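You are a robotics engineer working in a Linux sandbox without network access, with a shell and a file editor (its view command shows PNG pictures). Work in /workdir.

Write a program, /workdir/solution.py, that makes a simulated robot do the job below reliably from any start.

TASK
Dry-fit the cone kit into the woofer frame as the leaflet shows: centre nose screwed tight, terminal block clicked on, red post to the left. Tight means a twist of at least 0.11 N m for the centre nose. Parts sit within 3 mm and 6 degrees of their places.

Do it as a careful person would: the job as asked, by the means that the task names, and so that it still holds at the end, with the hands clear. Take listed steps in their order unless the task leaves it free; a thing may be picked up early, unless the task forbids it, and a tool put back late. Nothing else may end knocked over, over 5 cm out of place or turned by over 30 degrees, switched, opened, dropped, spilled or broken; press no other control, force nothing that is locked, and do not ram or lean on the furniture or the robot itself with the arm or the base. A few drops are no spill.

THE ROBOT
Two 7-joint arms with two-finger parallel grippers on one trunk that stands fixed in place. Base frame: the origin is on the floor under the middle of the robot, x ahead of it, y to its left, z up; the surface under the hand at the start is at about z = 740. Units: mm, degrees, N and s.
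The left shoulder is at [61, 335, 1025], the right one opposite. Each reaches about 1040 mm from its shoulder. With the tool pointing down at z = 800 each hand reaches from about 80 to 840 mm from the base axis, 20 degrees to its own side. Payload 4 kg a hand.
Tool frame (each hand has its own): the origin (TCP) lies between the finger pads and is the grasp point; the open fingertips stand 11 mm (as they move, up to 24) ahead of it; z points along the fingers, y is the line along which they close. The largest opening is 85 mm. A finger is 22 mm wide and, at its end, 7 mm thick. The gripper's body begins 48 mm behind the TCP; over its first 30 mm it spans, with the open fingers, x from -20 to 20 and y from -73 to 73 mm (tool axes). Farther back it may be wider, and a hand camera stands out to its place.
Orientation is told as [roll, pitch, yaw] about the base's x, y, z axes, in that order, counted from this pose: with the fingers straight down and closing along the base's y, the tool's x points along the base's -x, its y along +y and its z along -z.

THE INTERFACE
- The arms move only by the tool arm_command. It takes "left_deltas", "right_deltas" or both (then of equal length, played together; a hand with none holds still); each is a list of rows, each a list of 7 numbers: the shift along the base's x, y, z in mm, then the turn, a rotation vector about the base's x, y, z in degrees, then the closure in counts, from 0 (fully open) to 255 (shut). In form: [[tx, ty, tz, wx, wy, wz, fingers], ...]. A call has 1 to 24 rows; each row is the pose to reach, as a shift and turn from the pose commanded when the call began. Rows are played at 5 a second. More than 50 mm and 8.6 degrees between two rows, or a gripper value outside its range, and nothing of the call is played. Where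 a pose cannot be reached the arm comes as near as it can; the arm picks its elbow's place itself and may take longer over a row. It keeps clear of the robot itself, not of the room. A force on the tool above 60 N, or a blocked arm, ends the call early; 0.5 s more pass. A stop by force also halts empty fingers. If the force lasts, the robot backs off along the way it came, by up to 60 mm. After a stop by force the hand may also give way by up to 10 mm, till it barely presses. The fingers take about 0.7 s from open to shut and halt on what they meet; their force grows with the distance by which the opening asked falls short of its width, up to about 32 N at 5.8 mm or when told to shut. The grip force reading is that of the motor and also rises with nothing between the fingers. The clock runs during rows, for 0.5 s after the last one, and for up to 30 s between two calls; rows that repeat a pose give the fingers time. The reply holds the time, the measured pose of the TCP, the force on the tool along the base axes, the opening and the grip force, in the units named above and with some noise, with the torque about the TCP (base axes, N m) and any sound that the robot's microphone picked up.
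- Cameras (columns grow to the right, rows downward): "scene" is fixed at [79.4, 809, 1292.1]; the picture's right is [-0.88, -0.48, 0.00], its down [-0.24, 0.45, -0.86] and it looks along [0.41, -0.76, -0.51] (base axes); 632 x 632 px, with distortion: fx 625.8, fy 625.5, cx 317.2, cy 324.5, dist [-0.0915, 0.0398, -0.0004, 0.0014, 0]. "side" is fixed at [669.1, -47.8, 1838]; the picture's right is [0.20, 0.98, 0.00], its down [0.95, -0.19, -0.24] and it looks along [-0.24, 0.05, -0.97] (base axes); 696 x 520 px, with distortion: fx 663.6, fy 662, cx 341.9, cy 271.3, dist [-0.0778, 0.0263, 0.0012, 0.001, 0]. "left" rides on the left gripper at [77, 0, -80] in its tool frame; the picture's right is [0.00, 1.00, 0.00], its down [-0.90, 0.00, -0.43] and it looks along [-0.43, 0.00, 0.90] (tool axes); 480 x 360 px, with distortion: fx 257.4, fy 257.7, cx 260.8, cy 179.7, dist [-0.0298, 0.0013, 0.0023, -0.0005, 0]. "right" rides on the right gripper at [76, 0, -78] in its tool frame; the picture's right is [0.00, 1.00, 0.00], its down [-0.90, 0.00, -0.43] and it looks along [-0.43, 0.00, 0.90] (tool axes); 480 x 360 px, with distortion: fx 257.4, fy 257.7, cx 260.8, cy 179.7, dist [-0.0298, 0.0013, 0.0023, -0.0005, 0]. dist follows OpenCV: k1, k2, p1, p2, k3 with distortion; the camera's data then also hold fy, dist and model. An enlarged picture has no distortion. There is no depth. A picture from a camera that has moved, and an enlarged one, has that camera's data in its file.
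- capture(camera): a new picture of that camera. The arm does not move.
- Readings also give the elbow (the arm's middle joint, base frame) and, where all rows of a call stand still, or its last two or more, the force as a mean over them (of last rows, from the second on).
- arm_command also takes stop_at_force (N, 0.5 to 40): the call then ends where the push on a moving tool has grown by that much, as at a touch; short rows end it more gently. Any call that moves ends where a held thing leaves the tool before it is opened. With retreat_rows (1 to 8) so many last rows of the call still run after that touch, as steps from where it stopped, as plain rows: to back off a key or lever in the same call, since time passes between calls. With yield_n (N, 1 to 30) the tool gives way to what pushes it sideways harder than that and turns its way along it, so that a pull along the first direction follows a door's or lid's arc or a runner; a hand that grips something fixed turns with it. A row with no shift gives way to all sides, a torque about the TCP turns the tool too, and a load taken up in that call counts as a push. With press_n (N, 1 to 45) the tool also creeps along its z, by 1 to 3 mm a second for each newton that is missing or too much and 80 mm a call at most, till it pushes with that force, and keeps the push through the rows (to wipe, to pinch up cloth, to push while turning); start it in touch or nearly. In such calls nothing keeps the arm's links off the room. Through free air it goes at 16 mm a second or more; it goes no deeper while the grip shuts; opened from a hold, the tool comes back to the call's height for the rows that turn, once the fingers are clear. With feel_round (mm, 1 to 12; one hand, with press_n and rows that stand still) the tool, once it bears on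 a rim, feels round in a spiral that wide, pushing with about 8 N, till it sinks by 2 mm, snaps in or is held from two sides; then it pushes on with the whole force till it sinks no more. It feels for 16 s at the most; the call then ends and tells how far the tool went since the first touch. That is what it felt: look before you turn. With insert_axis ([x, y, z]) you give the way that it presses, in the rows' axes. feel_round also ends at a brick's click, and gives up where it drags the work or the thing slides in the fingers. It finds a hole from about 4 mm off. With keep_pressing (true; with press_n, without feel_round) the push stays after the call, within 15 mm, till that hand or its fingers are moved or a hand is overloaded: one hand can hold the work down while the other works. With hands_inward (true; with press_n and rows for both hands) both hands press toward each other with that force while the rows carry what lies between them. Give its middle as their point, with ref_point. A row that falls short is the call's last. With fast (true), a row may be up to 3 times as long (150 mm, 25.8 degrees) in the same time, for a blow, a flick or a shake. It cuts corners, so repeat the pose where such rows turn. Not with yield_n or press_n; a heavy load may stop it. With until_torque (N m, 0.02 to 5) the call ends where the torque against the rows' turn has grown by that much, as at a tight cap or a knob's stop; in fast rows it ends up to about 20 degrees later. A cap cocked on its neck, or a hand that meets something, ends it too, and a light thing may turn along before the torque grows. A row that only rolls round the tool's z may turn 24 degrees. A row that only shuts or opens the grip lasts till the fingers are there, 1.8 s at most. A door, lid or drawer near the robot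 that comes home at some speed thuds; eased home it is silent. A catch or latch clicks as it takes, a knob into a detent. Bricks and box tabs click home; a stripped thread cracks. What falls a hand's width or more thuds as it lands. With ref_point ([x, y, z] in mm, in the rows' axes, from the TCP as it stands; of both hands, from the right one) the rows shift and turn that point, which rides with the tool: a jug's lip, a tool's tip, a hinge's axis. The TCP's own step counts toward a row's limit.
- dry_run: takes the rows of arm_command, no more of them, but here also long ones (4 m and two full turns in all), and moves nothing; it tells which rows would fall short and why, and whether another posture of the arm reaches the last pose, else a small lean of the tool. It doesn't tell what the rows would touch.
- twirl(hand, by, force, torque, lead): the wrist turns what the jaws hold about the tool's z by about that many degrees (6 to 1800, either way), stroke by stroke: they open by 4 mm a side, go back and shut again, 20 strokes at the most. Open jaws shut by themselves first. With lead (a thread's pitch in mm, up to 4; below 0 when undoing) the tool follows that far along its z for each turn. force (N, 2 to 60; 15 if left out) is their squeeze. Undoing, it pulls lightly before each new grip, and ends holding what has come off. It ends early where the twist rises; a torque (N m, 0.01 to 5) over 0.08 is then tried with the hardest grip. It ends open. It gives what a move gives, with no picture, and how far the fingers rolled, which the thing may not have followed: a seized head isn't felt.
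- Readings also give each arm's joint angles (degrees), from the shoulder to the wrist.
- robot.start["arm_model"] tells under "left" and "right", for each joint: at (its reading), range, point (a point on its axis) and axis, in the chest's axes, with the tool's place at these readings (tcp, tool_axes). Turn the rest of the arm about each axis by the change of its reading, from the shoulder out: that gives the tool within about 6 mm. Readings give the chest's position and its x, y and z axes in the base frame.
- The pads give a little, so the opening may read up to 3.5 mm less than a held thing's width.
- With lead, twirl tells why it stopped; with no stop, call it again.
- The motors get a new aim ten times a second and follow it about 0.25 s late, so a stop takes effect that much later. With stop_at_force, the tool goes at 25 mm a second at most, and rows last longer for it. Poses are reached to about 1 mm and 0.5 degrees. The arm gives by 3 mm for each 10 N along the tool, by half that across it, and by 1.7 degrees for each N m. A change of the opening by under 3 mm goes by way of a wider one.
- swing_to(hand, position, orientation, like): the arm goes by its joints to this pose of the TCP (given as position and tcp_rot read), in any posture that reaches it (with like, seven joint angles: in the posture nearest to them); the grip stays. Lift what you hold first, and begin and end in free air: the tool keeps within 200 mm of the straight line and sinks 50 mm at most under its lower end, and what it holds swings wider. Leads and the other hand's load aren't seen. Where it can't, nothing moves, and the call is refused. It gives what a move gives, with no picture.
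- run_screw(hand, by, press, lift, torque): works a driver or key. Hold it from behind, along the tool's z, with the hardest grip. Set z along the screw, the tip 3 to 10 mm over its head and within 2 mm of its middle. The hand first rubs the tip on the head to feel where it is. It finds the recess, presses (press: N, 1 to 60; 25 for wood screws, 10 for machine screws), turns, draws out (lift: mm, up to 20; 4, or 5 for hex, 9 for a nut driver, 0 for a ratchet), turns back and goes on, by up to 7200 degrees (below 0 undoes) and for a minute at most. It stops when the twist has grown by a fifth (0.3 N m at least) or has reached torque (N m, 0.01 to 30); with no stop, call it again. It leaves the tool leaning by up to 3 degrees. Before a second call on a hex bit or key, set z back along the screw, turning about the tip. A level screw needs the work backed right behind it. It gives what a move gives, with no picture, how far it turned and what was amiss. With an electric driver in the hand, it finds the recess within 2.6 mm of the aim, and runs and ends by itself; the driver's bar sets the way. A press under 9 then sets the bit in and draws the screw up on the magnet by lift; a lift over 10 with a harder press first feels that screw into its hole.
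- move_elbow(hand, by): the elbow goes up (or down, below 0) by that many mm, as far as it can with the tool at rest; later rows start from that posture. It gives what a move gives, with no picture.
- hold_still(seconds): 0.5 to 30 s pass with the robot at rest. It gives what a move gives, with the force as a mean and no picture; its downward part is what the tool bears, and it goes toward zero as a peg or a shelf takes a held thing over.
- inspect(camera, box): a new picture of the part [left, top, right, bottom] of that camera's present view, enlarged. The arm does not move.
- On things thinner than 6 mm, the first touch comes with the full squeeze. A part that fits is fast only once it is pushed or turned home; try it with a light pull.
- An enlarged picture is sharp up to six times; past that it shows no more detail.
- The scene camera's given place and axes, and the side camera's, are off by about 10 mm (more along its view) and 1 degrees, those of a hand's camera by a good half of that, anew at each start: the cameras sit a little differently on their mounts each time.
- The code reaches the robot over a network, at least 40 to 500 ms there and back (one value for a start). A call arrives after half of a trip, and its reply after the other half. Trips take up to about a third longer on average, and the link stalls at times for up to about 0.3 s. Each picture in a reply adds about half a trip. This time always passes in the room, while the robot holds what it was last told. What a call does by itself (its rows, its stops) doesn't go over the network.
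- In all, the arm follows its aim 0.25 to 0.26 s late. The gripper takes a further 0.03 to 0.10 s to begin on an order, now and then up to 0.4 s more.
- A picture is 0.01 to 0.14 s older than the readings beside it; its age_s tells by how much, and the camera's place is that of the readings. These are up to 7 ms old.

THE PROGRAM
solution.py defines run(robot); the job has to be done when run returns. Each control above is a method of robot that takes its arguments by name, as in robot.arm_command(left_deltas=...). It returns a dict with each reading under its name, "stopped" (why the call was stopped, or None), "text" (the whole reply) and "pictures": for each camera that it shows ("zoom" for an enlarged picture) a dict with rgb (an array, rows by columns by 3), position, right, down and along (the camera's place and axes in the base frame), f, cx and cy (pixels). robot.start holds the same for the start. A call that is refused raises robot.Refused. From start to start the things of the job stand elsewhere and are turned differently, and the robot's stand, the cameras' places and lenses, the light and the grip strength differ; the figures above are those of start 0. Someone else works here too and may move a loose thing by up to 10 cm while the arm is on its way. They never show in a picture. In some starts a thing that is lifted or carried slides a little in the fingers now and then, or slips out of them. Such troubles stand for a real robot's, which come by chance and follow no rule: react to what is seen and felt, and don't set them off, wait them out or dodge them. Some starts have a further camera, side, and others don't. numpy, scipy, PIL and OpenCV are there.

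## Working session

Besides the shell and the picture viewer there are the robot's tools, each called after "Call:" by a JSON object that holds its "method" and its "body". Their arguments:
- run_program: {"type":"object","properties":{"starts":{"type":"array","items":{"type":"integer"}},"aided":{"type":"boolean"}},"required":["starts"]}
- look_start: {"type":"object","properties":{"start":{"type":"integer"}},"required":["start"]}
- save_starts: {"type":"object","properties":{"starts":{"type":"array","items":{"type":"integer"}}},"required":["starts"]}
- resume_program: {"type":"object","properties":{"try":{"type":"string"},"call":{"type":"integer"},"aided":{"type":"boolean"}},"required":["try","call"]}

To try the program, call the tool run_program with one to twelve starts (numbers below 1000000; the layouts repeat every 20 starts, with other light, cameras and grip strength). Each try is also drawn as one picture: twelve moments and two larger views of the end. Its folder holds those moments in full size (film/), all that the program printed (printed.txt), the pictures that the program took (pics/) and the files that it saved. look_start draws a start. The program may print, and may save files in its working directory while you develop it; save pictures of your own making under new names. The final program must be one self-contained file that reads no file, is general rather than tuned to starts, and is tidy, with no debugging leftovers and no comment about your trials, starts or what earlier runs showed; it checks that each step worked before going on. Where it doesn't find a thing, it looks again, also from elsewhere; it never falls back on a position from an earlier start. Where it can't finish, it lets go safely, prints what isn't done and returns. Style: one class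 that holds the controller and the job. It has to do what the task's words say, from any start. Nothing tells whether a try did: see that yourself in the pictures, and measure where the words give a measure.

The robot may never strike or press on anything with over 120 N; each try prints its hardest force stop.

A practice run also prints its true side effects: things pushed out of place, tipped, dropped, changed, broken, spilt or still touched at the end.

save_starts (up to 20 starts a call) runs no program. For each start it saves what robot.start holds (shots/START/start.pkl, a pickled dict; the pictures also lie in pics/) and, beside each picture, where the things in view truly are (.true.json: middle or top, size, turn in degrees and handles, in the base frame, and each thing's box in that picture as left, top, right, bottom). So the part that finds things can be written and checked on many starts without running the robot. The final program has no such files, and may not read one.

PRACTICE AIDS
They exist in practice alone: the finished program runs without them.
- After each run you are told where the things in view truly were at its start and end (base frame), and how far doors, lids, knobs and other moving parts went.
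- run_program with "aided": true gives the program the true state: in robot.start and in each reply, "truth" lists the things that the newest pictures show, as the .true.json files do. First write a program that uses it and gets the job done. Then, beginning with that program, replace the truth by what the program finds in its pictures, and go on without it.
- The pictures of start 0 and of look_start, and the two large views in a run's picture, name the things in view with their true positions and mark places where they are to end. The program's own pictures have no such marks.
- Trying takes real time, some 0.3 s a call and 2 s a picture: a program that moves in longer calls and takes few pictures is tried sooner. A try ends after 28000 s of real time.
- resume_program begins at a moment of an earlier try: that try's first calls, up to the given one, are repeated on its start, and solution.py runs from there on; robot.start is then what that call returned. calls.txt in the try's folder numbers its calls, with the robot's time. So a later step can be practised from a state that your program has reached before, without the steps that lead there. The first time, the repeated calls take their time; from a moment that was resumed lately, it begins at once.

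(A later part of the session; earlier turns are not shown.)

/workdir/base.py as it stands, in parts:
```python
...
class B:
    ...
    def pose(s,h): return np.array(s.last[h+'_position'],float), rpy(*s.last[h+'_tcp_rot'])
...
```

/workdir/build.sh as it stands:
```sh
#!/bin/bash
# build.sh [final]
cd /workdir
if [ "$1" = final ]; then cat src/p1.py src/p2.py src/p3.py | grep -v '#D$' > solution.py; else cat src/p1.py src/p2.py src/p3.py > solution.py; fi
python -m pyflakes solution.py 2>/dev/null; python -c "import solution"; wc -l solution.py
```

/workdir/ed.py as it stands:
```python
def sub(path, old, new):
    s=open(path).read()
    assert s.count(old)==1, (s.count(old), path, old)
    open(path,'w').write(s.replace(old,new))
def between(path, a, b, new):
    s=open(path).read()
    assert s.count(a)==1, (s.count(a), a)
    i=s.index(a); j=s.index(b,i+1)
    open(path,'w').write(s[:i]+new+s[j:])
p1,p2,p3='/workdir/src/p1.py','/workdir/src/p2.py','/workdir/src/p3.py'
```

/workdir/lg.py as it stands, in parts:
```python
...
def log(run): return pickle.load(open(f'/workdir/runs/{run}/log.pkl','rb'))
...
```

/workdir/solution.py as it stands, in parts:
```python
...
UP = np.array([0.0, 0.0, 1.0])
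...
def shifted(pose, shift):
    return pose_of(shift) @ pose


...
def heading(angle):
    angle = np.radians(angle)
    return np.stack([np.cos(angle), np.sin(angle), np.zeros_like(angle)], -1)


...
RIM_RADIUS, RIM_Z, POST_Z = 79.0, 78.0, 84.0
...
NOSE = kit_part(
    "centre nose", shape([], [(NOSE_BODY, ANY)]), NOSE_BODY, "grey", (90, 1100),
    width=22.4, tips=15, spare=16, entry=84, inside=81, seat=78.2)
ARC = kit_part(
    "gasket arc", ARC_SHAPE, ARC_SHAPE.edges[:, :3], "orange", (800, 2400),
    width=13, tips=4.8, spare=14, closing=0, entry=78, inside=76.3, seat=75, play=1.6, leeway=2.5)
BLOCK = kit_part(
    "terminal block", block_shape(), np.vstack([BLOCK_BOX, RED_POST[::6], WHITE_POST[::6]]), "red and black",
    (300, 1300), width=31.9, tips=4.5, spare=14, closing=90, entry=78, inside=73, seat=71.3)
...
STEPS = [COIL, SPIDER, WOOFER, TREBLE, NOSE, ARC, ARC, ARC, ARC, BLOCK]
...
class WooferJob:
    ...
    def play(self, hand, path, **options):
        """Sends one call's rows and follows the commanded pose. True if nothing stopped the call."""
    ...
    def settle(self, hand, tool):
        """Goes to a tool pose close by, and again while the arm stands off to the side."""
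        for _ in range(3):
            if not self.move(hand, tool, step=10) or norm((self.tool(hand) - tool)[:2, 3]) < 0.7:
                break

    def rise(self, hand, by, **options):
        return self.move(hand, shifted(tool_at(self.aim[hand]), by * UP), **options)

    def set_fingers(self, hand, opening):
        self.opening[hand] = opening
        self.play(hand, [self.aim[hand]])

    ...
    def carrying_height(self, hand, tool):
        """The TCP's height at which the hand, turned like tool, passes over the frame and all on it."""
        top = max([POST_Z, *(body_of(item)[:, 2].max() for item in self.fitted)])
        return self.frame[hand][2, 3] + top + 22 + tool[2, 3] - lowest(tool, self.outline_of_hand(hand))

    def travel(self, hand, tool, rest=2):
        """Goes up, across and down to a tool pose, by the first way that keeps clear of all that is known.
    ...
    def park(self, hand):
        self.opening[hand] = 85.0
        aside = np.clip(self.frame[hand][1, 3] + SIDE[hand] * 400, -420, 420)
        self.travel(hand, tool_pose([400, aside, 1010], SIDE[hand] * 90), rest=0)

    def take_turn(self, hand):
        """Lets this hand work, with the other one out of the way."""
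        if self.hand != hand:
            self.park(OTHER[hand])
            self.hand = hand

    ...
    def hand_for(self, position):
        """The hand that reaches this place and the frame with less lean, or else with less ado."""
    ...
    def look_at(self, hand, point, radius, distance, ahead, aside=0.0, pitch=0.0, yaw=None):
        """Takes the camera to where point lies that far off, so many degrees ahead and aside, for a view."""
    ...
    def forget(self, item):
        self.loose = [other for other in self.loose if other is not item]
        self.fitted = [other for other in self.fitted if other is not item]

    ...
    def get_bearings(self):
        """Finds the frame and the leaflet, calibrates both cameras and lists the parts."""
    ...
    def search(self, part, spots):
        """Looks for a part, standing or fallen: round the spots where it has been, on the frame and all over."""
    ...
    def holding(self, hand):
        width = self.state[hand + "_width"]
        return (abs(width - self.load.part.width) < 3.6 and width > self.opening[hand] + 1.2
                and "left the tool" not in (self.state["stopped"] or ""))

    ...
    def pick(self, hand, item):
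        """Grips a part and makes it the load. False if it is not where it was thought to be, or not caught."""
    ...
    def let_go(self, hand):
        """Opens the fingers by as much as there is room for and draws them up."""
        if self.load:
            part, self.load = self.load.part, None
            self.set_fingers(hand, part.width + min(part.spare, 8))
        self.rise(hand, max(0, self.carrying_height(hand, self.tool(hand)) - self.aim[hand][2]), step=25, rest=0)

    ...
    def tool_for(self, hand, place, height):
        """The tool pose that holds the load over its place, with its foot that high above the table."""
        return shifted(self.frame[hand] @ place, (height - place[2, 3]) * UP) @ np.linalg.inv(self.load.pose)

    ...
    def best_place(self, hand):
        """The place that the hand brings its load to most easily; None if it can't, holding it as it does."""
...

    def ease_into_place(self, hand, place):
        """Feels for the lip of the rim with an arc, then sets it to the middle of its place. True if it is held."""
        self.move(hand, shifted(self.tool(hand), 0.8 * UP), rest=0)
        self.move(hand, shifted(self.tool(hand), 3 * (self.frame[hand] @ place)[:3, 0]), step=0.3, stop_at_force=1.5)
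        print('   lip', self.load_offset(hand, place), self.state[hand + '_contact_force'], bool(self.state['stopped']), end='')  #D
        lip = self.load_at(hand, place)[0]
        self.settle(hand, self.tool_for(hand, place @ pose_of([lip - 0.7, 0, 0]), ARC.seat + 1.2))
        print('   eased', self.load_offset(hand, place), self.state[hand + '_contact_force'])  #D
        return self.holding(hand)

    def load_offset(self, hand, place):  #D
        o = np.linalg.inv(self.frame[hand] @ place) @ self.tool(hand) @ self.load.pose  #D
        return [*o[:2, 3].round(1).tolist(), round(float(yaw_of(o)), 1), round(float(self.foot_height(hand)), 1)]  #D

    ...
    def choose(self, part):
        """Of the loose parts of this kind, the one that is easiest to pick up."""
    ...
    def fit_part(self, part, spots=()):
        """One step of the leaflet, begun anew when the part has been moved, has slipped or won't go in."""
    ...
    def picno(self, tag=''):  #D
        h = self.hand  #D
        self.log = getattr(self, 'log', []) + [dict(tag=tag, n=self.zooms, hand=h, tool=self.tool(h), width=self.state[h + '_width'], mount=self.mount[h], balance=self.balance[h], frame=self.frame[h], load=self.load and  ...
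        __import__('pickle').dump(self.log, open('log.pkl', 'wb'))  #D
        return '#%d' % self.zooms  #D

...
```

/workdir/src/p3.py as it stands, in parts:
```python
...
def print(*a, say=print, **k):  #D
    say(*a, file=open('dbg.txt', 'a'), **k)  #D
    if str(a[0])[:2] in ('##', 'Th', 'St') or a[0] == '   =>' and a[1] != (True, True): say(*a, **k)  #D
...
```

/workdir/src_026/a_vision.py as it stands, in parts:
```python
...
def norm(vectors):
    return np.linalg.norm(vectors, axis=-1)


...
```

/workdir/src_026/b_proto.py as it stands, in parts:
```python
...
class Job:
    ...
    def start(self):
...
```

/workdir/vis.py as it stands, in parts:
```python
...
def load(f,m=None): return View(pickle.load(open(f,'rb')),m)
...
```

Call:
{"method": "run_program", "body": {"starts": [211,216,300,301,302,303,304,305,306,307,315,316]}}

```text
start 211: the program ran to its end; ended at 738 s after 303 calls; force stops 0; side effects: none; picture: runs/029_start211/film.png
truly, at the start (base frame, mm): voice coil middle [412.0, 182.0, 769.0], turned -105.0 degrees; spider ring middle [339.0, 482.0, 746.0], turned 157.0 degrees; woofer cone middle [542.0, 311.0, 755.0], turned 62.0 degrees; treble cone middle [598.0, -122.0, 750.0], turned 82.0 degrees; gasket arc middle [312.0, 226.0, 745.0], turned 113.0 degrees; gasket arc middle [304.0, -159.0, 745.0], turned -89.0 degrees; gasket arc middle [477.0, -245.0, 745.0], turned -52.0 degrees; gasket arc middle [454.0, -134.0, 745.0], turned 144.0 degrees; centre nose middle [527.0, -54.0, 760.0], turned -27.0 degrees; terminal block middle [552.0, -187.0, 750.0], turned 23.0 degrees; woofer frame middle [466.0, 60.0, 782.0], turned -90.0 degrees
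truly, at the end (base frame, mm): voice coil middle [481.0, 60.0, 781.0], turned -105.0 degrees; spider ring middle [481.0, 60.0, 782.0], turned 158.0 degrees; woofer cone middle [480.0, 60.0, 803.0], turned 63.0 degrees; treble cone middle [480.0, 60.0, 814.0], turned 84.0 degrees; gasket arc middle [418.0, 60.0, 820.0], turned 90.0 degrees; gasket arc middle [481.0, 123.0, 820.0], turned 0.0 degrees; gasket arc middle [543.0, 60.0, 820.0], turned -90.0 degrees; gasket arc middle [480.0, -2.0, 820.0], turned 179.0 degrees; centre nose middle [480.0, 60.0, 833.0], turned -21.0 degrees; terminal block middle [384.0, 61.0, 822.0], turned -90.0 degrees; bezel ring middle [360.0, 620.0, 755.0], turned -90.0 degrees; round grille middle [460.0, 620.0, 744.0], turned -90.0 degrees; torn driver middle [560.0, 620.0, 754.0], turned -90.0 degrees; driver middle [440.0, 720.0, 754.0], turned -90.0 degrees; woofer frame middle [467.0, 60.0, 782.0], turned -90.0 degrees
The woofer is dry-fitted.

start 216: the program ran to its end; ended at 756 s after 342 calls; force stops 0; side effects: none; picture: runs/029_start216/film.png
truly, at the start (base frame, mm): voice coil middle [655.0, 24.0, 769.0], turned 116.0 degrees; spider ring middle [421.0, 153.0, 746.0], turned 70.0 degrees; woofer cone middle [513.0, 335.0, 755.0], turned -57.0 degrees; treble cone middle [662.0, -138.0, 750.0], turned 65.0 degrees; gasket arc middle [377.0, 10.0, 745.0], turned 103.0 degrees; gasket arc middle [460.0, -442.0, 745.0], turned 20.0 degrees; gasket arc middle [494.0, -331.0, 745.0], turned 3.0 degrees; gasket arc middle [628.0, -406.0, 745.0], turned -18.0 degrees; centre nose middle [504.0, -164.0, 760.0], turned -10.0 degrees; terminal block middle [584.0, -259.0, 750.0], turned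 -153.0 degrees; woofer frame middle [516.0, 10.0, 782.0], turned -90.0 degrees
truly, at the end (base frame, mm): voice coil middle [530.0, 11.0, 781.0], turned 115.0 degrees; spider ring middle [530.0, 10.0, 782.0], turned 69.0 degrees; woofer cone middle [529.0, 10.0, 803.0], turned -58.0 degrees; treble cone middle [529.0, 10.0, 814.0], turned 64.0 degrees; gasket arc middle [529.0, -50.0, 820.0], turned 180.0 degrees; gasket arc middle [467.0, 11.0, 820.0], turned 89.0 degrees; gasket arc middle [532.0, 72.0, 820.0], turned -1.0 degrees; gasket arc middle [591.0, 9.0, 820.0], turned -91.0 degrees; centre nose middle [530.0, 10.0, 833.0], turned -9.0 degrees; terminal block middle [434.0, 12.0, 822.0], turned -91.0 degrees; bezel ring middle [410.0, 570.0, 755.0], turned -90.0 degrees; round grille middle [510.0, 570.0, 744.0], turned -90.0 degrees; torn driver middle [610.0, 570.0, 754.0], turned -90.0 degrees
The woofer is dry-fitted.

start 300: the program ran to its end; ended at 769 s after 353 calls; force stops 0; side effects: none; picture: runs/029_start300/film.png
truly, at the start (base frame, mm): voice coil middle [595.0, -3.0, 769.0], turned 69.0 degrees; spider ring middle [417.0, 442.0, 746.0], turned -2.0 degrees; woofer cone middle [387.0, 259.0, 755.0], turned -1.0 degrees; treble cone middle [548.0, -85.0, 750.0], turned 114.0 degrees; gasket arc middle [414.0, -144.0, 745.0], turned -142.0 degrees; gasket arc middle [470.0, -403.0, 745.0], turned 118.0 degrees; gasket arc middle [543.0, -230.0, 745.0], turned 81.0 degrees; gasket arc middle [359.0, -276.0, 745.0], turned 64.0 degrees; centre nose middle [660.0, -271.0, 760.0], turned 178.0 degrees; terminal block middle [642.0, -324.0, 750.0], turned -57.0 degrees; woofer frame middle [466.0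, 60.0, 782.0], turned -90.0 degrees; leaflet middle [799.0, 96.0, 873.0], turned -95.0 degrees
truly, at the end (base frame, mm): voice coil middle [480.0, 60.0, 781.0], turned 63.0 degrees; spider ring middle [480.0, 59.0, 782.0], turned -8.0 degrees; woofer cone middle [480.0, 59.0, 803.0], turned -1.0 degrees; treble cone middle [481.0, 59.0, 814.0], turned 114.0 degrees; gasket arc middle [479.0, -2.0, 820.0], turned 179.0 degrees; gasket arc middle [542.0, 59.0, 820.0], turned 90.0 degrees; gasket arc middle [419.0, 60.0, 820.0], turned 89.0 degrees; gasket arc middle [481.0, 119.0, 820.0], turned 0.0 degrees; centre nose middle [480.0, 60.0, 833.0], turned -176.0 degrees; terminal block middle [384.0, 61.0, 822.0], turned -91.0 degrees; bezel ring middle [360.0, 620.0, 755.0], turned -90.0 degrees; round grille middle [460.0, 620.0, 744.0], turned -90.0 degrees; torn driver middle [560.0, 620.0, 754.0], turned -90.0 degrees; driver middle [440.0, 720.0, 754.0], turned -90.0 degrees; woofer frame middle [467.0, 60.0, 782.0], turned -91.0 degrees
   => MISSED 490.6 [] [-431.  152.]
   => MISSED 605.3 [] [-431.  152.]
   => MOVED 665.8 [] [-431.  152.]
The woofer is dry-fitted.

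start 301: the program ran to its end; ended at 663 s after 304 calls; force stops 0; side effects: none; picture: runs/029_start301/film.png
truly, at the start (base frame, mm): voice coil middle [317.0, 32.0, 769.0], turned -172.0 degrees; spider ring middle [316.0, 366.0, 746.0], turned -149.0 degrees; woofer cone middle [546.0, 275.0, 755.0], turned -111.0 degrees; treble cone middle [577.0, -84.0, 750.0], turned -76.0 degrees; gasket arc middle [436.0, -374.0, 745.0], turned 78.0 degrees; gasket arc middle [365.0, -259.0, 745.0], turned -159.0 degrees; gasket arc middle [544.0, -337.0, 745.0], turned -86.0 degrees; gasket arc middle [484.0, -95.0, 745.0], turned -129.0 degrees; centre nose middle [684.0, -200.0, 760.0], turned -164.0 degrees; terminal block middle [712.0, -281.0, 750.0], turned -27.0 degrees; woofer frame middle [466.0, 60.0, 782.0], turned -90.0 degrees; leaflet middle [761.0, 116.0, 873.0], turned -92.0 degrees
truly, at the end (base frame, mm): voice coil middle [480.0, 59.0, 781.0], turned -174.0 degrees; spider ring middle [481.0, 59.0, 782.0], turned -150.0 degrees; woofer cone middle [480.0, 60.0, 803.0], turned -113.0 degrees; treble cone middle [481.0, 60.0, 814.0], turned -78.0 degrees; gasket arc middle [421.0, 61.0, 820.0], turned 89.0 degrees; gasket arc middle [478.0, -3.0, 820.0], turned 178.0 degrees; gasket arc middle [484.0, 120.0, 820.0], turned -2.0 degrees; gasket arc middle [542.0, 56.0, 820.0], turned -93.0 degrees; centre nose middle [480.0, 59.0, 833.0], turned -160.0 degrees; terminal block middle [384.0, 62.0, 822.0], turned -92.0 degrees; bezel ring middle [360.0, 620.0, 755.0], turned -90.0 degrees; torn driver middle [560.0, 620.0, 754.0], turned -90.0 degrees; woofer frame middle [467.0, 60.0, 782.0], turned -92.0 degrees
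The woofer is dry-fitted.

start 302: the program ran to its end; ended at 699 s after 298 calls; force stops 0; side effects: none; picture: runs/029_start302/film.png
truly, at the start (base frame, mm): voice coil middle [402.0, 173.0, 769.0], turned 53.0 degrees; spider ring middle [420.0, 269.0, 746.0], turned -99.0 degrees; woofer cone middle [613.0, 302.0, 755.0], turned -43.0 degrees; treble cone middle [549.0, -131.0, 750.0], turned -160.0 degrees; gasket arc middle [418.0, -334.0, 745.0], turned 95.0 degrees; gasket arc middle [672.0, -322.0, 745.0], turned -169.0 degrees; gasket arc middle [415.0, 19.0, 745.0], turned 83.0 degrees; gasket arc middle [465.0, -185.0, 745.0], turned -76.0 degrees; centre nose middle [731.0, -136.0, 760.0], turned -140.0 degrees; terminal block middle [677.0, -113.0, 750.0], turned 132.0 degrees; woofer frame middle [566.0, 60.0, 782.0], turned -90.0 degrees; leaflet middle [834.0, 122.0, 873.0], turned -92.0 degrees
truly, at the end (base frame, mm): voice coil middle [580.0, 60.0, 781.0], turned 52.0 degrees; spider ring middle [580.0, 60.0, 782.0], turned -94.0 degrees; woofer cone middle [580.0, 60.0, 803.0], turned -46.0 degrees; treble cone middle [581.0, 60.0, 814.0], turned -161.0 degrees; gasket arc middle [518.0, 61.0, 820.0], turned 89.0 degrees; gasket arc middle [579.0, -2.0, 820.0], turned 179.0 degrees; gasket arc middle [582.0, 122.0, 820.0], turned -1.0 degrees; gasket arc middle [642.0, 60.0, 820.0], turned -90.0 degrees; centre nose middle [580.0, 60.0, 833.0], turned -172.0 degrees; terminal block middle [484.0, 61.0, 822.0], turned -91.0 degrees; bezel ring middle [460.0, 620.0, 755.0], turned -90.0 degrees; round grille middle [560.0, 620.0, 744.0], turned -90.0 degrees; torn driver middle [660.0, 620.0, 754.0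], turned -90.0 degrees; driver middle [540.0, 720.0, 754.0], turned -90.0 degrees
The woofer is dry-fitted.

start 303: the program ran to its end; ended at 774 s after 304 calls; force stops 0; side effects: none; picture: runs/029_start303/film.png
truly, at the start (base frame, mm): voice coil middle [343.0, 94.0, 769.0], turned -148.0 degrees; spider ring middle [571.0, 370.0, 746.0], turned -31.0 degrees; woofer cone middle [487.0, 207.0, 755.0], turned -17.0 degrees; treble cone middle [528.0, -120.0, 750.0], turned -11.0 degrees; gasket arc middle [414.0, -196.0, 745.0], turned 140.0 degrees; gasket arc middle [378.0, -293.0, 745.0], turned 178.0 degrees; gasket arc middle [667.0, -111.0, 745.0], turned -122.0 degrees; gasket arc middle [622.0, -339.0, 745.0], turned -56.0 degrees; centre nose middle [595.0, -238.0, 760.0], turned -89.0 degrees; terminal block middle [780.0, -258.0, 750.0], turned -82.0 degrees; woofer frame middle [516.0, 10.0, 782.0], turned -90.0 degrees
truly, at the end (base frame, mm): voice coil middle [530.0, 9.0, 781.0], turned -149.0 degrees; spider ring middle [531.0, 10.0, 782.0], turned -30.0 degrees; woofer cone middle [530.0, 10.0, 803.0], turned -16.0 degrees; treble cone middle [529.0, 9.0, 814.0], turned -9.0 degrees; gasket arc middle [467.0, 10.0, 820.0], turned 90.0 degrees; gasket arc middle [529.0, -53.0, 820.0], turned 179.0 degrees; gasket arc middle [530.0, 72.0, 820.0], turned 0.0 degrees; gasket arc middle [591.0, 8.0, 820.0], turned -90.0 degrees; centre nose middle [530.0, 10.0, 833.0], turned -146.0 degrees; terminal block middle [434.0, 10.0, 822.0], turned -91.0 degrees; bezel ring middle [410.0, 570.0, 755.0], turned -90.0 degrees; round grille middle [510.0, 570.0, 744.0], turned -90.0 degrees; torn driver middle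 [610.0, 570.0, 754.0], turned -90.0 degrees; driver middle [490.0, 670.0, 754.0], turned -90.0 degrees
   => MISSED 197.1 [] [-399.  144.]
The woofer is dry-fitted.

start 304: the program ran to its end; ended at 834 s after 319 calls; force stops 0; side effects: none; picture: runs/029_start304/film.png
truly, at the start (base frame, mm): voice coil middle [379.0, 235.0, 769.0], turned 60.0 degrees; spider ring middle [277.0, 303.0, 746.0], turned -95.0 degrees; woofer cone middle [515.0, 346.0, 755.0], turned -94.0 degrees; treble cone middle [562.0, 4.0, 750.0], turned -35.0 degrees; gasket arc middle [300.0, -147.0, 745.0], turned 76.0 degrees; gasket arc middle [381.0, -444.0, 745.0], turned -157.0 degrees; gasket arc middle [406.0, -340.0, 745.0], turned 86.0 degrees; gasket arc middle [394.0, -197.0, 745.0], turned -35.0 degrees; centre nose middle [544.0, -210.0, 760.0], turned -97.0 degrees; terminal block middle [591.0, -265.0, 750.0], turned -97.0 degrees; woofer frame middle [416.0, 10.0, 782.0], turned -90.0 degrees; leaflet middle [730.0, -62.0, 873.0], turned -89.0 degrees
truly, at the end (base frame, mm): voice coil middle [430.0, 10.0, 781.0], turned 57.0 degrees; spider ring middle [430.0, 10.0, 782.0], turned -91.0 degrees; woofer cone middle [429.0, 11.0, 803.0], turned -90.0 degrees; treble cone middle [430.0, 11.0, 814.0], turned -37.0 degrees; gasket arc middle [368.0, 12.0, 820.0], turned 89.0 degrees; gasket arc middle [492.0, 9.0, 820.0], turned -91.0 degrees; gasket arc middle [428.0, -50.0, 820.0], turned 179.0 degrees; gasket arc middle [431.0, 72.0, 820.0], turned 0.0 degrees; centre nose middle [430.0, 10.0, 833.0], turned -94.0 degrees; terminal block middle [334.0, 13.0, 822.0], turned -91.0 degrees; round grille middle [410.0, 570.0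, 744.0], turned -90.0 degrees; bezel ring middle [310.0, 570.0, 755.0], turned -90.0 degrees; torn driver middle [510.0, 570.0, 754.0], turned -90.0 degrees; driver middle [390.0, 670.0, 754.0], turned -90.0 degrees
   => (False, False) 241.8 [] [-432.  145.]
The woofer is dry-fitted.

start 305: the program ran to its end; ended at 728 s after 305 calls; force stops 0; side effects: none; picture: runs/029_start305/film.png
truly, at the start (base frame, mm): voice coil middle [411.0, 412.0, 769.0], turned 47.0 degrees; spider ring middle [295.0, 251.0, 746.0], turned 11.0 degrees; woofer cone middle [454.0, 220.0, 755.0], turned 166.0 degrees; treble cone middle [501.0, -117.0, 750.0], turned -17.0 degrees; gasket arc middle [423.0, -190.0, 745.0], turned 100.0 degrees; gasket arc middle [318.0, -203.0, 745.0], turned -138.0 degrees; gasket arc middle [260.0, -3.0, 745.0], turned -117.0 degrees; gasket arc middle [630.0, -233.0, 745.0], turned 180.0 degrees; centre nose middle [365.0, -313.0, 760.0], turned -88.0 degrees; terminal block middle [511.0, -328.0, 750.0], turned 96.0 degrees; woofer frame middle [416.0, 10.0, 782.0], turned -90.0 degrees; torn driver middle [510.0, 570.0, 754.0], turned -90.0 degrees; round grille middle [410.0, 570.0, 744.0], turned -90.0 degrees; bezel ring middle [310.0, 570.0, 755.0], turned -90.0 degrees; leaflet middle [758.0, 25.0, 873.0], turned -91.0 degrees
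truly, at the end (base frame, mm): voice coil middle [430.0, 10.0, 781.0], turned 48.0 degrees; spider ring middle [429.0, 9.0, 782.0], turned 11.0 degrees; woofer cone middle [430.0, 10.0, 803.0], turned 165.0 degrees; treble cone middle [429.0, 10.0, 814.0], turned -16.0 degrees; gasket arc middle [368.0, 11.0, 820.0], turned 89.0 degrees; gasket arc middle [490.0, 11.0, 820.0], turned -91.0 degrees; gasket arc middle [430.0, 73.0, 820.0], turned -1.0 degrees; gasket arc middle [428.0, -52.0, 820.0], turned 180.0 degrees; centre nose middle [429.0, 10.0, 833.0], turned -82.0 degrees; terminal block middle [333.0, 11.0, 822.0], turned -91.0 degrees; round grille middle [410.0, 570.0, 744.0], turned -90.0 degrees; bezel ring middle [310.0, 570.0, 755.0], turned -90.0 degrees; torn driver middle [510.0, 570.0, 754.0], turned -90.0 degrees
   => MISSED 576.0 [] [-363.  145.]
The woofer is dry-fitted.

start 306: the program ran to its end; ended at 807 s after 317 calls; force stops 0; side effects: none; picture: runs/029_start306/film.png
truly, at the start (base frame, mm): voice coil middle [361.0, 161.0, 769.0], turned -124.0 degrees; spider ring middle [267.0, 259.0, 746.0], turned 145.0 degrees; woofer cone middle [479.0, 317.0, 755.0], turned -149.0 degrees; treble cone middle [496.0, -221.0, 750.0], turned -135.0 degrees; gasket arc middle [309.0, -172.0, 745.0], turned 67.0 degrees; gasket arc middle [236.0, -103.0, 745.0], turned -86.0 degrees; gasket arc middle [444.0, -121.0, 745.0], turned -26.0 degrees; gasket arc middle [328.0, -296.0, 745.0], turned -111.0 degrees; centre nose middle [563.0, -269.0, 760.0], turned 155.0 degrees; terminal block middle [614.0, -260.0, 750.0], turned 38.0 degrees; woofer frame middle [416.0, 10.0, 782.0], turned -90.0 degrees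; leaflet middle [759.0, 39.0, 873.0], turned -86.0 degrees
truly, at the end (base frame, mm): voice coil middle [431.0, 10.0, 781.0], turned -135.0 degrees; spider ring middle [431.0, 11.0, 782.0], turned 142.0 degrees; woofer cone middle [431.0, 10.0, 803.0], turned -151.0 degrees; treble cone middle [430.0, 10.0, 814.0], turned -125.0 degrees; gasket arc middle [368.0, 13.0, 820.0], turned 87.0 degrees; gasket arc middle [433.0, 72.0, 820.0], turned -2.0 degrees; gasket arc middle [427.0, -51.0, 820.0], turned 178.0 degrees; gasket arc middle [492.0, 8.0, 820.0], turned -92.0 degrees; centre nose middle [431.0, 10.0, 833.0], turned 160.0 degrees; terminal block middle [335.0, 14.0, 822.0], turned -92.0 degrees; round grille middle [410.0, 570.0, 744.0], turned -90.0 degrees; bezel ring middle [310.0, 570.0, 755.0], turned -90.0 degrees; torn driver middle [510.0, 570.0, 754.0], turned -90.0 degrees; driver middle [390.0, 670.0, 754.0], turned -90.0 degrees
   => MOVED 145.1 [] [-392.  145.]
The woofer is dry-fitted.

start 307: the program ran to its end; ended at 711 s after 331 calls; force stops 0; side effects: none; picture: runs/029_start307/film.png
truly, at the start (base frame, mm): voice coil middle [536.0, 89.0, 769.0], turned 59.0 degrees; spider ring middle [399.0, 273.0, 746.0], turned -167.0 degrees; woofer cone middle [561.0, 291.0, 755.0], turned 56.0 degrees; treble cone middle [457.0, -219.0, 750.0], turned -96.0 degrees; gasket arc middle [317.0, -14.0, 745.0], turned -62.0 degrees; gasket arc middle [389.0, -449.0, 745.0], turned -96.0 degrees; gasket arc middle [661.0, -311.0, 745.0], turned -38.0 degrees; gasket arc middle [312.0, -137.0, 745.0], turned -119.0 degrees; centre nose middle [636.0, -179.0, 760.0], turned -34.0 degrees; terminal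 block middle [443.0, -367.0, 750.0], turned -144.0 degrees; woofer frame middle [467.0, -40.0, 782.0], turned -90.0 degrees; leaflet middle [789.0, 46.0, 873.0], turned -93.0 degrees; torn driver middle [560.0, 520.0, 754.0], turned -90.0 degrees; round grille middle [460.0, 520.0, 744.0], turned -90.0 degrees
truly, at the end (base frame, mm): voice coil middle [480.0, -39.0, 781.0], turned 53.0 degrees; spider ring middle [479.0, -39.0, 782.0], turned -166.0 degrees; woofer cone middle [479.0, -40.0, 803.0], turned 56.0 degrees; treble cone middle [480.0, -39.0, 814.0], turned -94.0 degrees; gasket arc middle [418.0, -40.0, 820.0], turned 89.0 degrees; gasket arc middle [541.0, -41.0, 820.0], turned -90.0 degrees; gasket arc middle [481.0, 23.0, 820.0], turned 0.0 degrees; gasket arc middle [480.0, -102.0, 820.0], turned 179.0 degrees; centre nose middle [480.0, -40.0, 833.0], turned -58.0 degrees; terminal block middle [384.0, -39.0, 822.0], turned -91.0 degrees; bezel ring middle [360.0, 520.0, 755.0], turned -90.0 degrees; round grille middle [460.0, 520.0, 744.0], turned -90.0 degrees; torn driver middle [560.0, 520.0, 754.0], turned -90.0 degrees; driver middle [440.0, 620.0, 754.0], turned -90.0 degrees
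The woofer is dry-fitted.

start 315: the program ran to its end; ended at 663 s after 281 calls; force stops 0; side effects: none; picture: runs/029_start315/film.png
truly, at the start (base frame, mm): voice coil middle [443.0, 105.0, 769.0], turned -135.0 degrees; spider ring middle [567.0, 84.0, 746.0], turned 145.0 degrees; woofer cone middle [493.0, 252.0, 755.0], turned 92.0 degrees; treble cone middle [614.0, -211.0, 750.0], turned -178.0 degrees; gasket arc middle [303.0, -224.0, 745.0], turned -58.0 degrees; gasket arc middle [373.0, -414.0, 745.0], turned -74.0 degrees; gasket arc middle [429.0, -288.0, 745.0], turned -167.0 degrees; gasket arc middle [578.0, -358.0, 745.0], turned -176.0 degrees; centre nose middle [423.0, -220.0, 760.0], turned 178.0 degrees; terminal block middle [597.0, -305.0, 750.0], turned 12.0 degrees; woofer frame middle [467.0, -90.0, 782.0], turned -90.0 degrees; leaflet middle [761.0, -140.0, 873.0], turned -91.0 degrees; bezel ring middle [360.0, 470.0, 755.0], turned -90.0 degrees; round grille middle [460.0, 470.0, 744.0], turned -90.0 degrees
truly, at the end (base frame, mm): voice coil middle [480.0, -90.0, 781.0], turned -134.0 degrees; spider ring middle [481.0, -90.0, 782.0], turned 145.0 degrees; woofer cone middle [481.0, -90.0, 803.0], turned 91.0 degrees; treble cone middle [479.0, -89.0, 814.0], turned -178.0 degrees; gasket arc middle [479.0, -29.0, 820.0], turned 0.0 degrees; gasket arc middle [542.0, -90.0, 820.0], turned -89.0 degrees; gasket arc middle [417.0, -90.0, 820.0], turned 90.0 degrees; gasket arc middle [480.0, -151.0, 820.0], turned 180.0 degrees; centre nose middle [480.0, -90.0, 833.0], turned 177.0 degrees; terminal block middle [384.0, -89.0, 822.0], turned -90.0 degrees; bezel ring middle [360.0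, 470.0, 755.0], turned -90.0 degrees; round grille middle [460.0, 470.0, 744.0], turned -90.0 degrees; torn driver middle [560.0, 470.0, 754.0], turned -90.0 degrees; driver middle [440.0, 570.0, 754.0], turned -90.0 degrees; woofer frame middle [467.0, -90.0, 782.0], turned -90.0 degrees
The woofer is dry-fitted.

start 316: the program ran to its end; ended at 752 s after 355 calls; force stops 0; side effects: none; picture: runs/029_start316/film.png
truly, at the start (base frame, mm): voice coil middle [655.0, 24.0, 769.0], turned 116.0 degrees; spider ring middle [421.0, 153.0, 746.0], turned 70.0 degrees; woofer cone middle [513.0, 335.0, 755.0], turned -57.0 degrees; treble cone middle [662.0, -138.0, 750.0], turned 65.0 degrees; gasket arc middle [377.0, 10.0, 745.0], turned 103.0 degrees; gasket arc middle [460.0, -442.0, 745.0], turned 20.0 degrees; gasket arc middle [494.0, -331.0, 745.0], turned 3.0 degrees; gasket arc middle [628.0, -406.0, 745.0], turned -18.0 degrees; centre nose middle [504.0, -164.0, 760.0], turned -10.0 degrees; terminal block middle [584.0, -259.0, 750.0], turned -153.0 degrees; woofer frame middle [516.0, 10.0, 782.0], turned -90.0 degrees
truly, at the end (base frame, mm): voice coil middle [531.0, 11.0, 781.0], turned 116.0 degrees; spider ring middle [531.0, 10.0, 782.0], turned 69.0 degrees; woofer cone middle [531.0, 10.0, 803.0], turned -57.0 degrees; treble cone middle [531.0, 10.0, 814.0], turned 63.0 degrees; gasket arc middle [529.0, -52.0, 820.0], turned 179.0 degrees; gasket arc middle [469.0, 10.0, 820.0], turned 89.0 degrees; gasket arc middle [533.0, 72.0, 820.0], turned -1.0 degrees; gasket arc middle [593.0, 9.0, 820.0], turned -91.0 degrees; centre nose middle [531.0, 10.0, 833.0], turned -64.0 degrees; terminal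 block middle [435.0, 12.0, 822.0], turned -91.0 degrees; bezel ring middle [410.0, 570.0, 755.0], turned -90.0 degrees; round grille middle [510.0, 570.0, 744.0], turned -90.0 degrees; torn driver middle [610.0, 570.0, 754.0], turned -90.0 degrees; driver middle [490.0, 670.0, 754.0], turned -90.0 degrees
   => MOVED 664.3 [] [-465.  147.]
The woofer is dry-fitted.
```

```bash
cd /workdir && for s in 301 300; do echo "--- $s"; sed -n '/^gasket/,$p' runs/029_start$s/dbg.txt | grep -v "ELBOW\|   frame q\|=> (True, True" | sed 's/squeeze 3.0.*hand/hand/' | cut -c1-150; done
```

```text
--- 301
gasket arc right t 455.6 at [ 492. -101.  786. -129.   -0.    0.] grip [  0.   0.  29. -90.   0.   0.] room 27 look q0.95 [-2.2 -0.6] #38
   hand 13.2 q0.96 [1.3 0.4] -1.6 [] #39
   probe [0. 0.] [-0.2, 0.7, 0.0, 75.3] 13.2 
   lip [1.1, 1.4, 0.1, 75.6] [-0.5, -0.1, -0.1] True   eased [0.3, 0.8, 0.1, 76.2] [-0.4, 0.7, -0.4]
   check gasket q0.88 [ 0.2 -1.4] -1.1 True frame q0.79 [0.3 0.2] -1.8 #41
gasket arc right t 496.1 at [ 426. -374.  786. -102.    0.    0.] grip [ 0.  0. 29. 90.  0.  0.] room 73 look q0.97 [0.7 0.7] #42
   hand 13.1 q0.91 [ 0.6 -0.5] 0.6 [] #43
   probe [0. 0.] [-1.0, -0.5, 0.1, 75.2] 13.1 
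   lip [0.2, -1.9, 0.1, 76.4] [1.1, 0.0, -0.5] False   eased [-0.8, -0.2, 0.1, 76.2] [0.1, 0.4, 0.1]
   check gasket q0.75 [-1.3  0.6] 1.2 True frame q0.69 [-1.1  0.1] -1.7 #45
gasket arc right t 535.6 at [ 551. -338.  786.  -86.   -0.    0.] grip [  0.   0.  29. -90.   0.   0.] room 105 look q1.00 [0.4 0.6] #46
   hand 13.3 q0.91 [1.3 0.5] -0.9 [] #47
   probe [0. 0.] [-0.1, -0.7, 0.0, 75.1] 13.3 
   lip [-0.2, -1.7, 0.0, 76.2] [0.4, -0.1, 0.3] True   eased [-0.6, -0.3, 0.0, 76.4] [0.1, 0.2, 0.3]
   check gasket q0.78 [-1.1 -1.3] -0.3 True frame q0.75 [-0.5 -0.2] -1.8 #49
gasket arc right t 580.0 at [ 367. -268.  786. -159.   -0.   -0.] grip [  0.   0.  29. -90.   0.   0.] room 202 look q0.92 [0.1 0.2] #50
   hand 13.3 q0.96 [0.5 1.5] -1.1 [] #51
   probe [0. 0.] [0.4, 0.5, -0.2, 74.9] 13.3 
   lip [1.8, 0.2, -0.2, 75.7] [-0.9, 1.1, 1.4] True   eased [0.9, -0.7, -0.2, 75.7] [-0.2, 0.2, 0.3]
   check gasket q0.92 [ 0.4 -0.5] -0.3 True frame q0.77 [-0.1 -0.1] -1.6 #53
terminal block right t 618.0 at [ 712. -281.  796. -297.   -0.   -0.] grip [ 0.  0. 28.  0.  0.  0.] room 131 look q0.98 [-0.6  1. ] #54
   squeeze 7.5 32.1 34.8   hand 32.1 q0.87 [0.4 0.1] -0.4 [] #55
   probe [0. 0.] [0.3, -0.4, -0.1, 73.1] 32.1 
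   press 72.0 snap
   check termin q0.77 [-0.3 -0.1] -0.1 True frame q0.68 [ 0.2 -1.2] -1.9 #57
   check gasket q0.82 [ 0.3 -1.4] -1.2 True frame q0.67 [0.2 0.1] -1.9 #58
   check gasket q0.78 [-1.5  0.7] 1.3 True frame q0.67 [0.2 0.1] -1.9 #58
   check gasket q0.77 [-1.1 -1.5] -0.4 True frame q0.67 [0.2 0.1] -1.9 #58
   check gasket q0.90 [ 0.6 -0.1] 0.2 True frame q0.67 [0.2 0.1] -1.9 #58
   check termin q0.73 [-0.2 -0.1] -0.3 True frame q0.67 [0.2 0.1] -1.9 #58
The woofer is dry-fitted.
--- 300
gasket arc right t 448.1 at [ 534. -231.  786. -278.   -0.    0.] grip [  0.   0.  29. -90.   0.   0.] room 87 look q0.94 [-0.1  1.2] #38
   hand 13.4 q0.98 [0.6 2. ] -0.1 [] #39
   probe [0. 0.] [-0.6, -0.0, -0.1, 75.3] 13.4 
   lip [0.5, -0.8, -0.1, 76.2] [-0.7, 0.5, 0.1] False   eased [0.1, 0.1, -0.1, 76.2] [0.6, -0.6, -0.1]
   check gasket q0.74 [-1.1 -0.2] -1.0 True frame q0.77 [-0.4 -0.3] 0.0 #41
gasket arc right t 488.4 at [ 462. -409.  786. -242.    0.    0.] grip [  0.   0.  29. -90.   0.   0.] room 117 look q0.00 [0. 0.] #42
   => MISSED 490.6 [] [-431.  152.]
   search gasket arc [ 462. -409.  740.] [(array([ 350., -274.]), 154, 0, 1.0), (array([ 418., -152.]), -52, 0, 1.0), (array([ 516., -353.]), -150, 0,
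gasket arc right t 507.7 at [ 350. -274.  786. -116.    0.    0.] grip [ 0.  0. 29. 90.  0.  0.] room 89 look q0.97 [1.9 0.9] #44
   hand 13.4 q0.77 [0.9 1. ] 1.5 [] #45
   probe [0. 0.] [0.7, -0.3, 0.0, 78.5] 13.4 
   probe [-1.   0.5] [-0.6, -0.1, 0.0, 75.0] 13.4 
   lip [-0.7, -0.3, -0.1, 75.5] [-1.7, -0.8, 0.0] True   eased [-2.0, 0.2, 0.0, 75.8] [0.0, -0.2, 0.3]
   check gasket q0.91 [-2.1 -0.9] 1.1 True frame q0.72 [-1.4  0.4] -0.1 #47
gasket arc right t 552.6 at [ 417. -152.  786. -142.    0.    0.] grip [  0.   0.  29. -90.   0.   0.] room 69 look q1.00 [0.9 0.4] #48
   hand 13.5 q0.86 [0.6 2.6] -1.4 [] #49
   probe [0. 0.] [-0.3, 0.3, -0.1, 75.1] 13.5 
   lip [1.4, -0.4, 0.0, 75.2] [-0.4, 1.5, -0.2] True   eased [0.7, -0.6, -0.1, 76.4] [0.2, -0.1, 0.4]
   check gasket q0.85 [-0.1 -0.7] -0.7 True frame q0.75 [0.2 0.5] -0.1 #51
gasket arc right t 592.0 at [ 516. -353.  786. -240.   -0.   -0.] grip [  0.   0.  29. -90.   0.   0.] room 77 look q0.99 [-0.8 -0.1] #52
   hand): the held thing left the tool; the commanded pose is now the measured one None
   => MISSED 605.3 [] [-431.  152.]
   search gasket arc [ 516. -353.  740.] [] #53
   search gasket arc [550.  56. 904.] [] #54
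   perched q0.67 [62.5  2.1 87.2] 23.3 #55
   search gasket arc [ 516. -353.  740.] [] #56
   search gasket arc [550.  56. 904.] [(array([568.,  27.]), 119, 0, 1.0)] #57
gasket arc right t 645.0 at [ 596.   36.  786. -175.    0.    0.] grip [ -6. -28.  29.  66.   0.   0.] room 15 look q0.96 [-0.4 -0.9] #58
   squeeze 3.0 12.9 9.0   set down [ 552. -171.  740.] 120.0 [array([ -6., -28.,  28.,  66.,   0.,   0.])] 648.7
   down 662.6 [ 0.4  0.3 -0.4 -0.1  0.2  0.1] [24.6, 49.8, 11.8, 85.0, -12.2, 46.3, -2.2] 12.9 stopped in row 9 (right hand): the force on the tool ch
   => MOVED 665.8 [] [-431.  152.]
   search gasket arc [ 580. -162.  768.] [(array([ 553., -171.]), 119, 0, 1.0)] #59
gasket arc right t 681.6 at [ 553. -171.  786. -151.    0.   -0.] grip [ 0.  0. 29. 90.  0.  0.] room 93 look q0.93 [ 0.1 -0.6] #60
   hand 13.7 q0.98 [1.7 0.8] 1.2 [] #61
   probe [0. 0.] [0.1, -0.6, -0.2, 78.5] 13.7 
   probe [0.  1.2] [-0.9, 1.2, -0.3, 74.8] 13.7 
   lip [-0.2, 1.8, -0.2, 76.0] [-2.3, 0.6, 0.4] False   eased [-0.6, 0.2, -0.4, 76.0] [0.1, -0.4, -0.7]
   check gasket q0.83 [0.7 0.1] 0.5 True frame q0.71 [-0.6  0.6] -0.1 #63
terminal block right t 722.0 at [ 642. -325.  796. -327.    0.    0.] grip [ 0.  0. 28.  0.  0.  0.] room 179 look q0.99 [-0.   0.9] #64
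   squeeze 7.5 32.1 22.5   hand 32.1 q0.87 [-0.9 -0.4] -1.1 [] #65
   probe [0. 0.] [0.9, -0.1, 0.4, 71.4] 32.1 snap
   press 71.3 snap
   check termin q0.76 [-0.4 -0.1] -0.1 True frame q0.62 [-0.  -1.2] -0.3 #67
   check gasket q0.76 [-0.3  1.2] 0.4 True frame q0.60 [-0.1 -0. ] -0.3 #68
   check gasket q0.93 [-2.4 -0.6] 0.9 True frame q0.60 [-0.1 -0. ] -0.3 #68
   check gasket q0.94 [ 0.5 -1. ] -0.5 True frame q0.60 [-0.1 -0. ] -0.3 #68
   check gasket q0.73 [ 0.7 -1.1] -0.4 True frame q0.60 [-0.1 -0. ] -0.3 #68
   check termin q0.73 [-0.4 -0.2] 0.2 True frame q0.60 [-0.1 -0. ] -0.3 #68
The woofer is dry-fitted.
```

```bash
cd /workdir && grep -il "truly" -r runs/029_start301 | head; ls runs | head -3; ls -a runs/029_start301/film | head -20; cat > t_arc.py <<'E'
from lg import *
import builtins,re,os
say=builtins.print
rows=[]
for r in sorted(sum([glob.glob(f'runs/{p}_*') for p in sys.argv[1:]],[])):
    r=os.path.basename(r); L={e['n']:e for e in log(r)}; txt=open(f'runs/{r}/dbg.txt').read()
    for m in re.finditer(r'probe \[[^\]]*\] (\[[^\]]*\]) [^\n]*\n   lip (\[.*?\]) (\[.*?\]) (\w+)   eased (\[.*?\]) (\[.*?\])\n(?:   ELBOW.*\n|   way.*\n)*   check gasket q\S+ \[(.*?)\] (\S+) \w+ frame q\S+ \[(.*?)\] \S+ #(\d+)',txt):
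        e=L[int(m[10])]; P=e['frame']@e['fitted'][-1][1]; R=P[:3,:3].T
        f=lambda s:np.array(s.split(),float)
        rows.append([*eval(m[1])[:2],*eval(m[2])[:2],*(R@eval(m[3]))[:2],m[4]=='True',*eval(m[5])[:2],*f(m[7]),float(m[8]),*(R@[*f(m[9]),0])[:2]])
A=np.array(rows,float); np.save('arcs.npy',A)
say('probe lip force stop eased check yaw frameshift',len(A)); say(A.mean(0)); say(A.std(0))
say(A[np.argsort(-norm(A[:,9:11]))[:14]].round(1))
say(np.sort(norm(A[:,9:11])).round(1))
say('eased-check',(A[:,7:9]-A[:,9:11]).std(0),'with shift',(A[:,7:9]-A[:,12:14]-A[:,9:11]).std(0))
say('true lip radial by stop',[( (A[:,2]-A[:,7]+A[:,9])[A[:,6]==k].mean(),(A[:,2]-A[:,7]+A[:,9])[A[:,6]==k].std(), (A[:,6]==k).sum()) for k in (0,1)])
E
python t_arc.py 028 029
```

```text
002_start0
003_start0
004_start0
.
..
00_0s.png
01_23s.png
02_51s.png
03_76s.png
04_107s.png
05_138s.png
06_163s.png
07_204s.png
08_254s.png
09_456s.png
10_536s.png
11_663s.png
probe lip force stop eased check yaw frameshift 88
[-0.16  0.06  0.91  0.06 -0.64  0.07  0.94  0.16 -0.1   0.12 -0.08  0.12  0.2   0.05]
[0.46 0.54 0.64 0.86 0.57 0.62 0.23 0.76 0.44 0.71 0.71 0.7  0.35 0.46]
[[-1.2 -0.4 -0.3 -0.6 -1.3  2.8  1.  -1.5 -0.8 -1.6 -1.8  0.3  0.1  0.5]
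 [-0.6 -0.1 -0.7 -0.3 -0.8  1.7  1.  -2.   0.2 -2.1 -0.9  1.1  0.4  1.4]
 [ 0.4  0.3  1.9  1.  -0.9 -0.2  1.   1.3  0.5  0.7  1.8  0.8  0.7 -0.5]
 [-1.2  0.1 -0.7 -1.1 -0.5 -0.1  1.  -2.2 -1.  -1.6 -0.9  1.  -0.3 -0.3]
 [-0.1 -0.7 -0.2 -1.7 -0.1 -0.4  1.  -0.6 -0.3 -1.1 -1.3 -0.3 -0.2  0.5]
 [-0.4 -0.3  1.   0.3 -0.6  0.6  1.   0.9 -0.1  1.6  0.  -0.   0.2 -0.5]
 [ 0.4 -0.1  0.8  0.4 -0.2  1.   1.  -0.2 -0.1 -0.5 -1.4  0.1  0.4  0. ]
 [-1.  -0.5  0.2 -1.9 -1.1 -0.   0.  -0.8 -0.2 -1.3  0.6  1.2  1.1 -0.1]
 [-1.5 -2.  -0.6 -1.1 -1.1 -0.2  1.  -1.4  0.3 -1.4  0.2  0.8 -0.6  0.7]
 [ 0.6 -0.3  1.6  0.2 -1.  -0.3  1.   0.9 -0.   1.4  0.2  0.4  0.8  0.7]
 [-0.2  0.7  1.1  1.4 -0.5 -0.1  1.   0.3  0.8  0.2 -1.4 -1.1  0.3  0.2]
 [-0.3 -0.2  1.5 -0.6 -1.2 -0.4  1.   1.   0.4  1.4  0.1 -0.3  0.5 -0.1]
 [-0.5 -0.2  0.6 -0.3 -0.9  0.9  1.   0.  -0.9 -0.4 -1.3 -0.2  0.5 -0.6]
 [-0.2  0.1  0.8 -0.2 -0.4 -0.   1.   0.9 -0.4  1.   0.9  0.3  0.6 -0.5]]
[0.1 0.1 0.2 0.2 0.2 0.3 0.3 0.3 0.3 0.4 0.4 0.4 0.4 0.4 0.4 0.4 0.4 0.4 0.5 0.5 0.5 0.5 0.5 0.6 0.6 0.6 0.6 0.6 0.6 0.6 0.6 0.7 0.7 0.7 0.7 0.7 0.7 0.7 0.7 0.7 0.7 0.7 0.8 0.8 0.8 0.9 0.9 0.9 0.9
 0.9 0.9 0.9 0.9 0.9 1.  1.  1.1 1.1 1.1 1.1 1.1 1.1 1.2 1.2 1.2 1.2 1.3 1.3 1.3 1.3 1.3 1.3 1.3 1.3 1.3 1.4 1.4 1.4 1.4 1.4 1.4 1.5 1.6 1.7 1.8 1.9 2.3 2.4]
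eased-check [0.5  0.67] with shift [0.61 0.69]
true lip radial by stop [(np.float64(0.56), np.float64(0.9991996797437437), np.int64(5)), (np.float64(0.8963855421686747), np.float64(0.5693889735185124), np.int64(83))]
```

```bash
cd /workdir && python - <<'E'
import numpy as np
np.set_printoptions(suppress=True,precision=2)
A=np.load('arcs.npy')
def reg(y,cols):
    X=np.column_stack([A[:,c] for c in cols]+[np.ones(len(A))]); b=np.linalg.lstsq(X,y,rcond=None)[0]; return b,(y-X@b).std().round(2)
print('radial ~ eased',reg(A[:,9],[7])); print('radial ~ eased,lip',reg(A[:,9],[7,2])); print('radial ~ eased,lip,probe,force',reg(A[:,9],[7,2,0,4]))
print('tang ~ eased',reg(A[:,10],[8])); print('tang ~ eased,lip,probe,force,shift',reg(A[:,10],[8,3,1,5,13]))
print('eased - target',(A[:,7]-A[:,2]+.7).std(), np.abs(A[:,7]-A[:,2]+.7).max())
print(np.corrcoef(A[:,10],A[:,11])[0,1], reg(A[:,10],[11]))
E
sed -n '/def ease_into_place/,/def load_offset/p' src_021/p3.py | head -5; grep -n "ease\|nudge" src_019/p3.py | head
```

```text
radial ~ eased (array([0.72, 0.01]), np.float64(0.45))
radial ~ eased,lip (array([ 0.9 , -0.25,  0.21]), np.float64(0.44))
radial ~ eased,lip,probe,force (array([ 0.85, -0.28,  0.23, -0.09,  0.22]), np.float64(0.43))
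tang ~ eased (array([ 0.64, -0.02]), np.float64(0.65))
tang ~ eased,lip,probe,force,shift (array([ 0.45,  0.33, -0.27, -0.16, -0.38, -0.01]), np.float64(0.59))
eased - target 0.3636771994116497 0.8999999999999999
0.5324518281791347 (array([ 0.54, -0.14]), np.float64(0.6))
312:        whole.pose = nudged(self.tool(hand) @ self.camera_seat[hand], self.mount[hand])
420:                view.pose = nudged(view.given, self.mount[hand])
487:        starts = [nudged(frame @ shifted(place, rise * UP), np.array([0, 0, 0, *tilt[:2], 0]))
788:        def ease(item):
795:        return max(items, key=ease)
```

```bash
cd /workdir && python - <<'E'
from ed import *
between(p3,'    def ease_into_place(self, hand, place):','    def load_offset(','''    def ease_into_place(self, hand, place):
        """Sets an arc, which has play in the rim, to the middle of its place. True if it is still held."""
        self.settle(hand, self.tool_for(hand, place, ARC.seat + 1.2))
        print('   eased', self.load_offset(hand, place), self.state[hand + '_contact_force'])  #D
        return self.holding(hand)

''')
sub(p2,'play=1.6, leeway=2.5','play=1.6, leeway=2.1')
E
cat > src/x_over.py <<'E'


class OverTest(WooferJob):
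    def tell(self, name, tag):
        view = self.look_at(self.hand, self.frame[self.hand][:3, 3] + RIM_Z * UP, 112, 230, 15)
        f = self.frame[self.hand][:3, 3]
        print('##', tag, self.picno('over'), [(t['name'][:6], *map(int, t['centre'] - f), int(norm((t['centre'] - f)[:2])), t['tilt']) for t in self.last_truth if t['name'] == name and norm((t['centre'] - f)[:2]) < 150])

    def drop(self, part, rng):
        for _ in range(3):
            self.search(part, [])
            item = self.choose(part)
            hand = self.hand_for(item.pose[:3, 3])
            self.take_turn(hand)
            ok = self.pick(hand, item)
            self.forget(item)
            if ok: break
            self.let_go(hand)
        else: return
        place = self.best_place(hand)
        tool = self.tool_for(hand, place, part.entry + 14)
        tool[2, 3] = max(tool[2, 3], self.carrying_height(hand, tool))
        back = (item.pose - tool)[:3, 3] * [1, 1, 0]
        off = rng.uniform(0, 70) * back / norm(back) if part.closing is None else rng.uniform(25, 80) * heading(rng.uniform(0, 360)) - (tool[:3, 3] - self.frame[hand][:3, 3]) * [1, 1, 0]
        self.travel(hand, shifted(tool, off))
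        at = ((self.tool(hand) @ self.load.pose)[:3, 3] - self.frame[hand][:3, 3]).round()
        self.load = None
        self.set_fingers(hand, part.width + 12)
        self.play(hand, [self.aim[hand]] * 8)
        self.rise(hand, 40)
        self.tell(part.name, f'from {at}')

    def run(self):
        seed = int(abs(self.robot.start['left_position'][0] * 10 + self.robot.start['right_position'][1] * 7))
        rng = np.random.default_rng(seed)
        self.get_bearings()
        k = FIRST[int(round(self.frame['left'][0, 3], -1)), int(round(self.frame['left'][1, 3], -1))]
        for part in STEPS[:k]:
            self.fit_part(part)
        for part in (STEPS[k:k + 1] if k < 4 else [NOSE, BLOCK, ARC, ARC] if k == 4 else STEPS[k:]):
            self.drop(part, rng)
        self.park(self.hand)


FIRST = {(480, 60): 0, (580, 60): 1, (530, 10): 2, (430, 10): 3, (480, -40): 4, (480, -90): 4, (430, -40): 5, (430, 60): 0, (530, 60): 3}


def run(robot):
    OverTest(robot).run()
E
./build.sh && cat src/x_over.py >> solution.py && python -c "import solution"
```

```text
1534 solution.py
```

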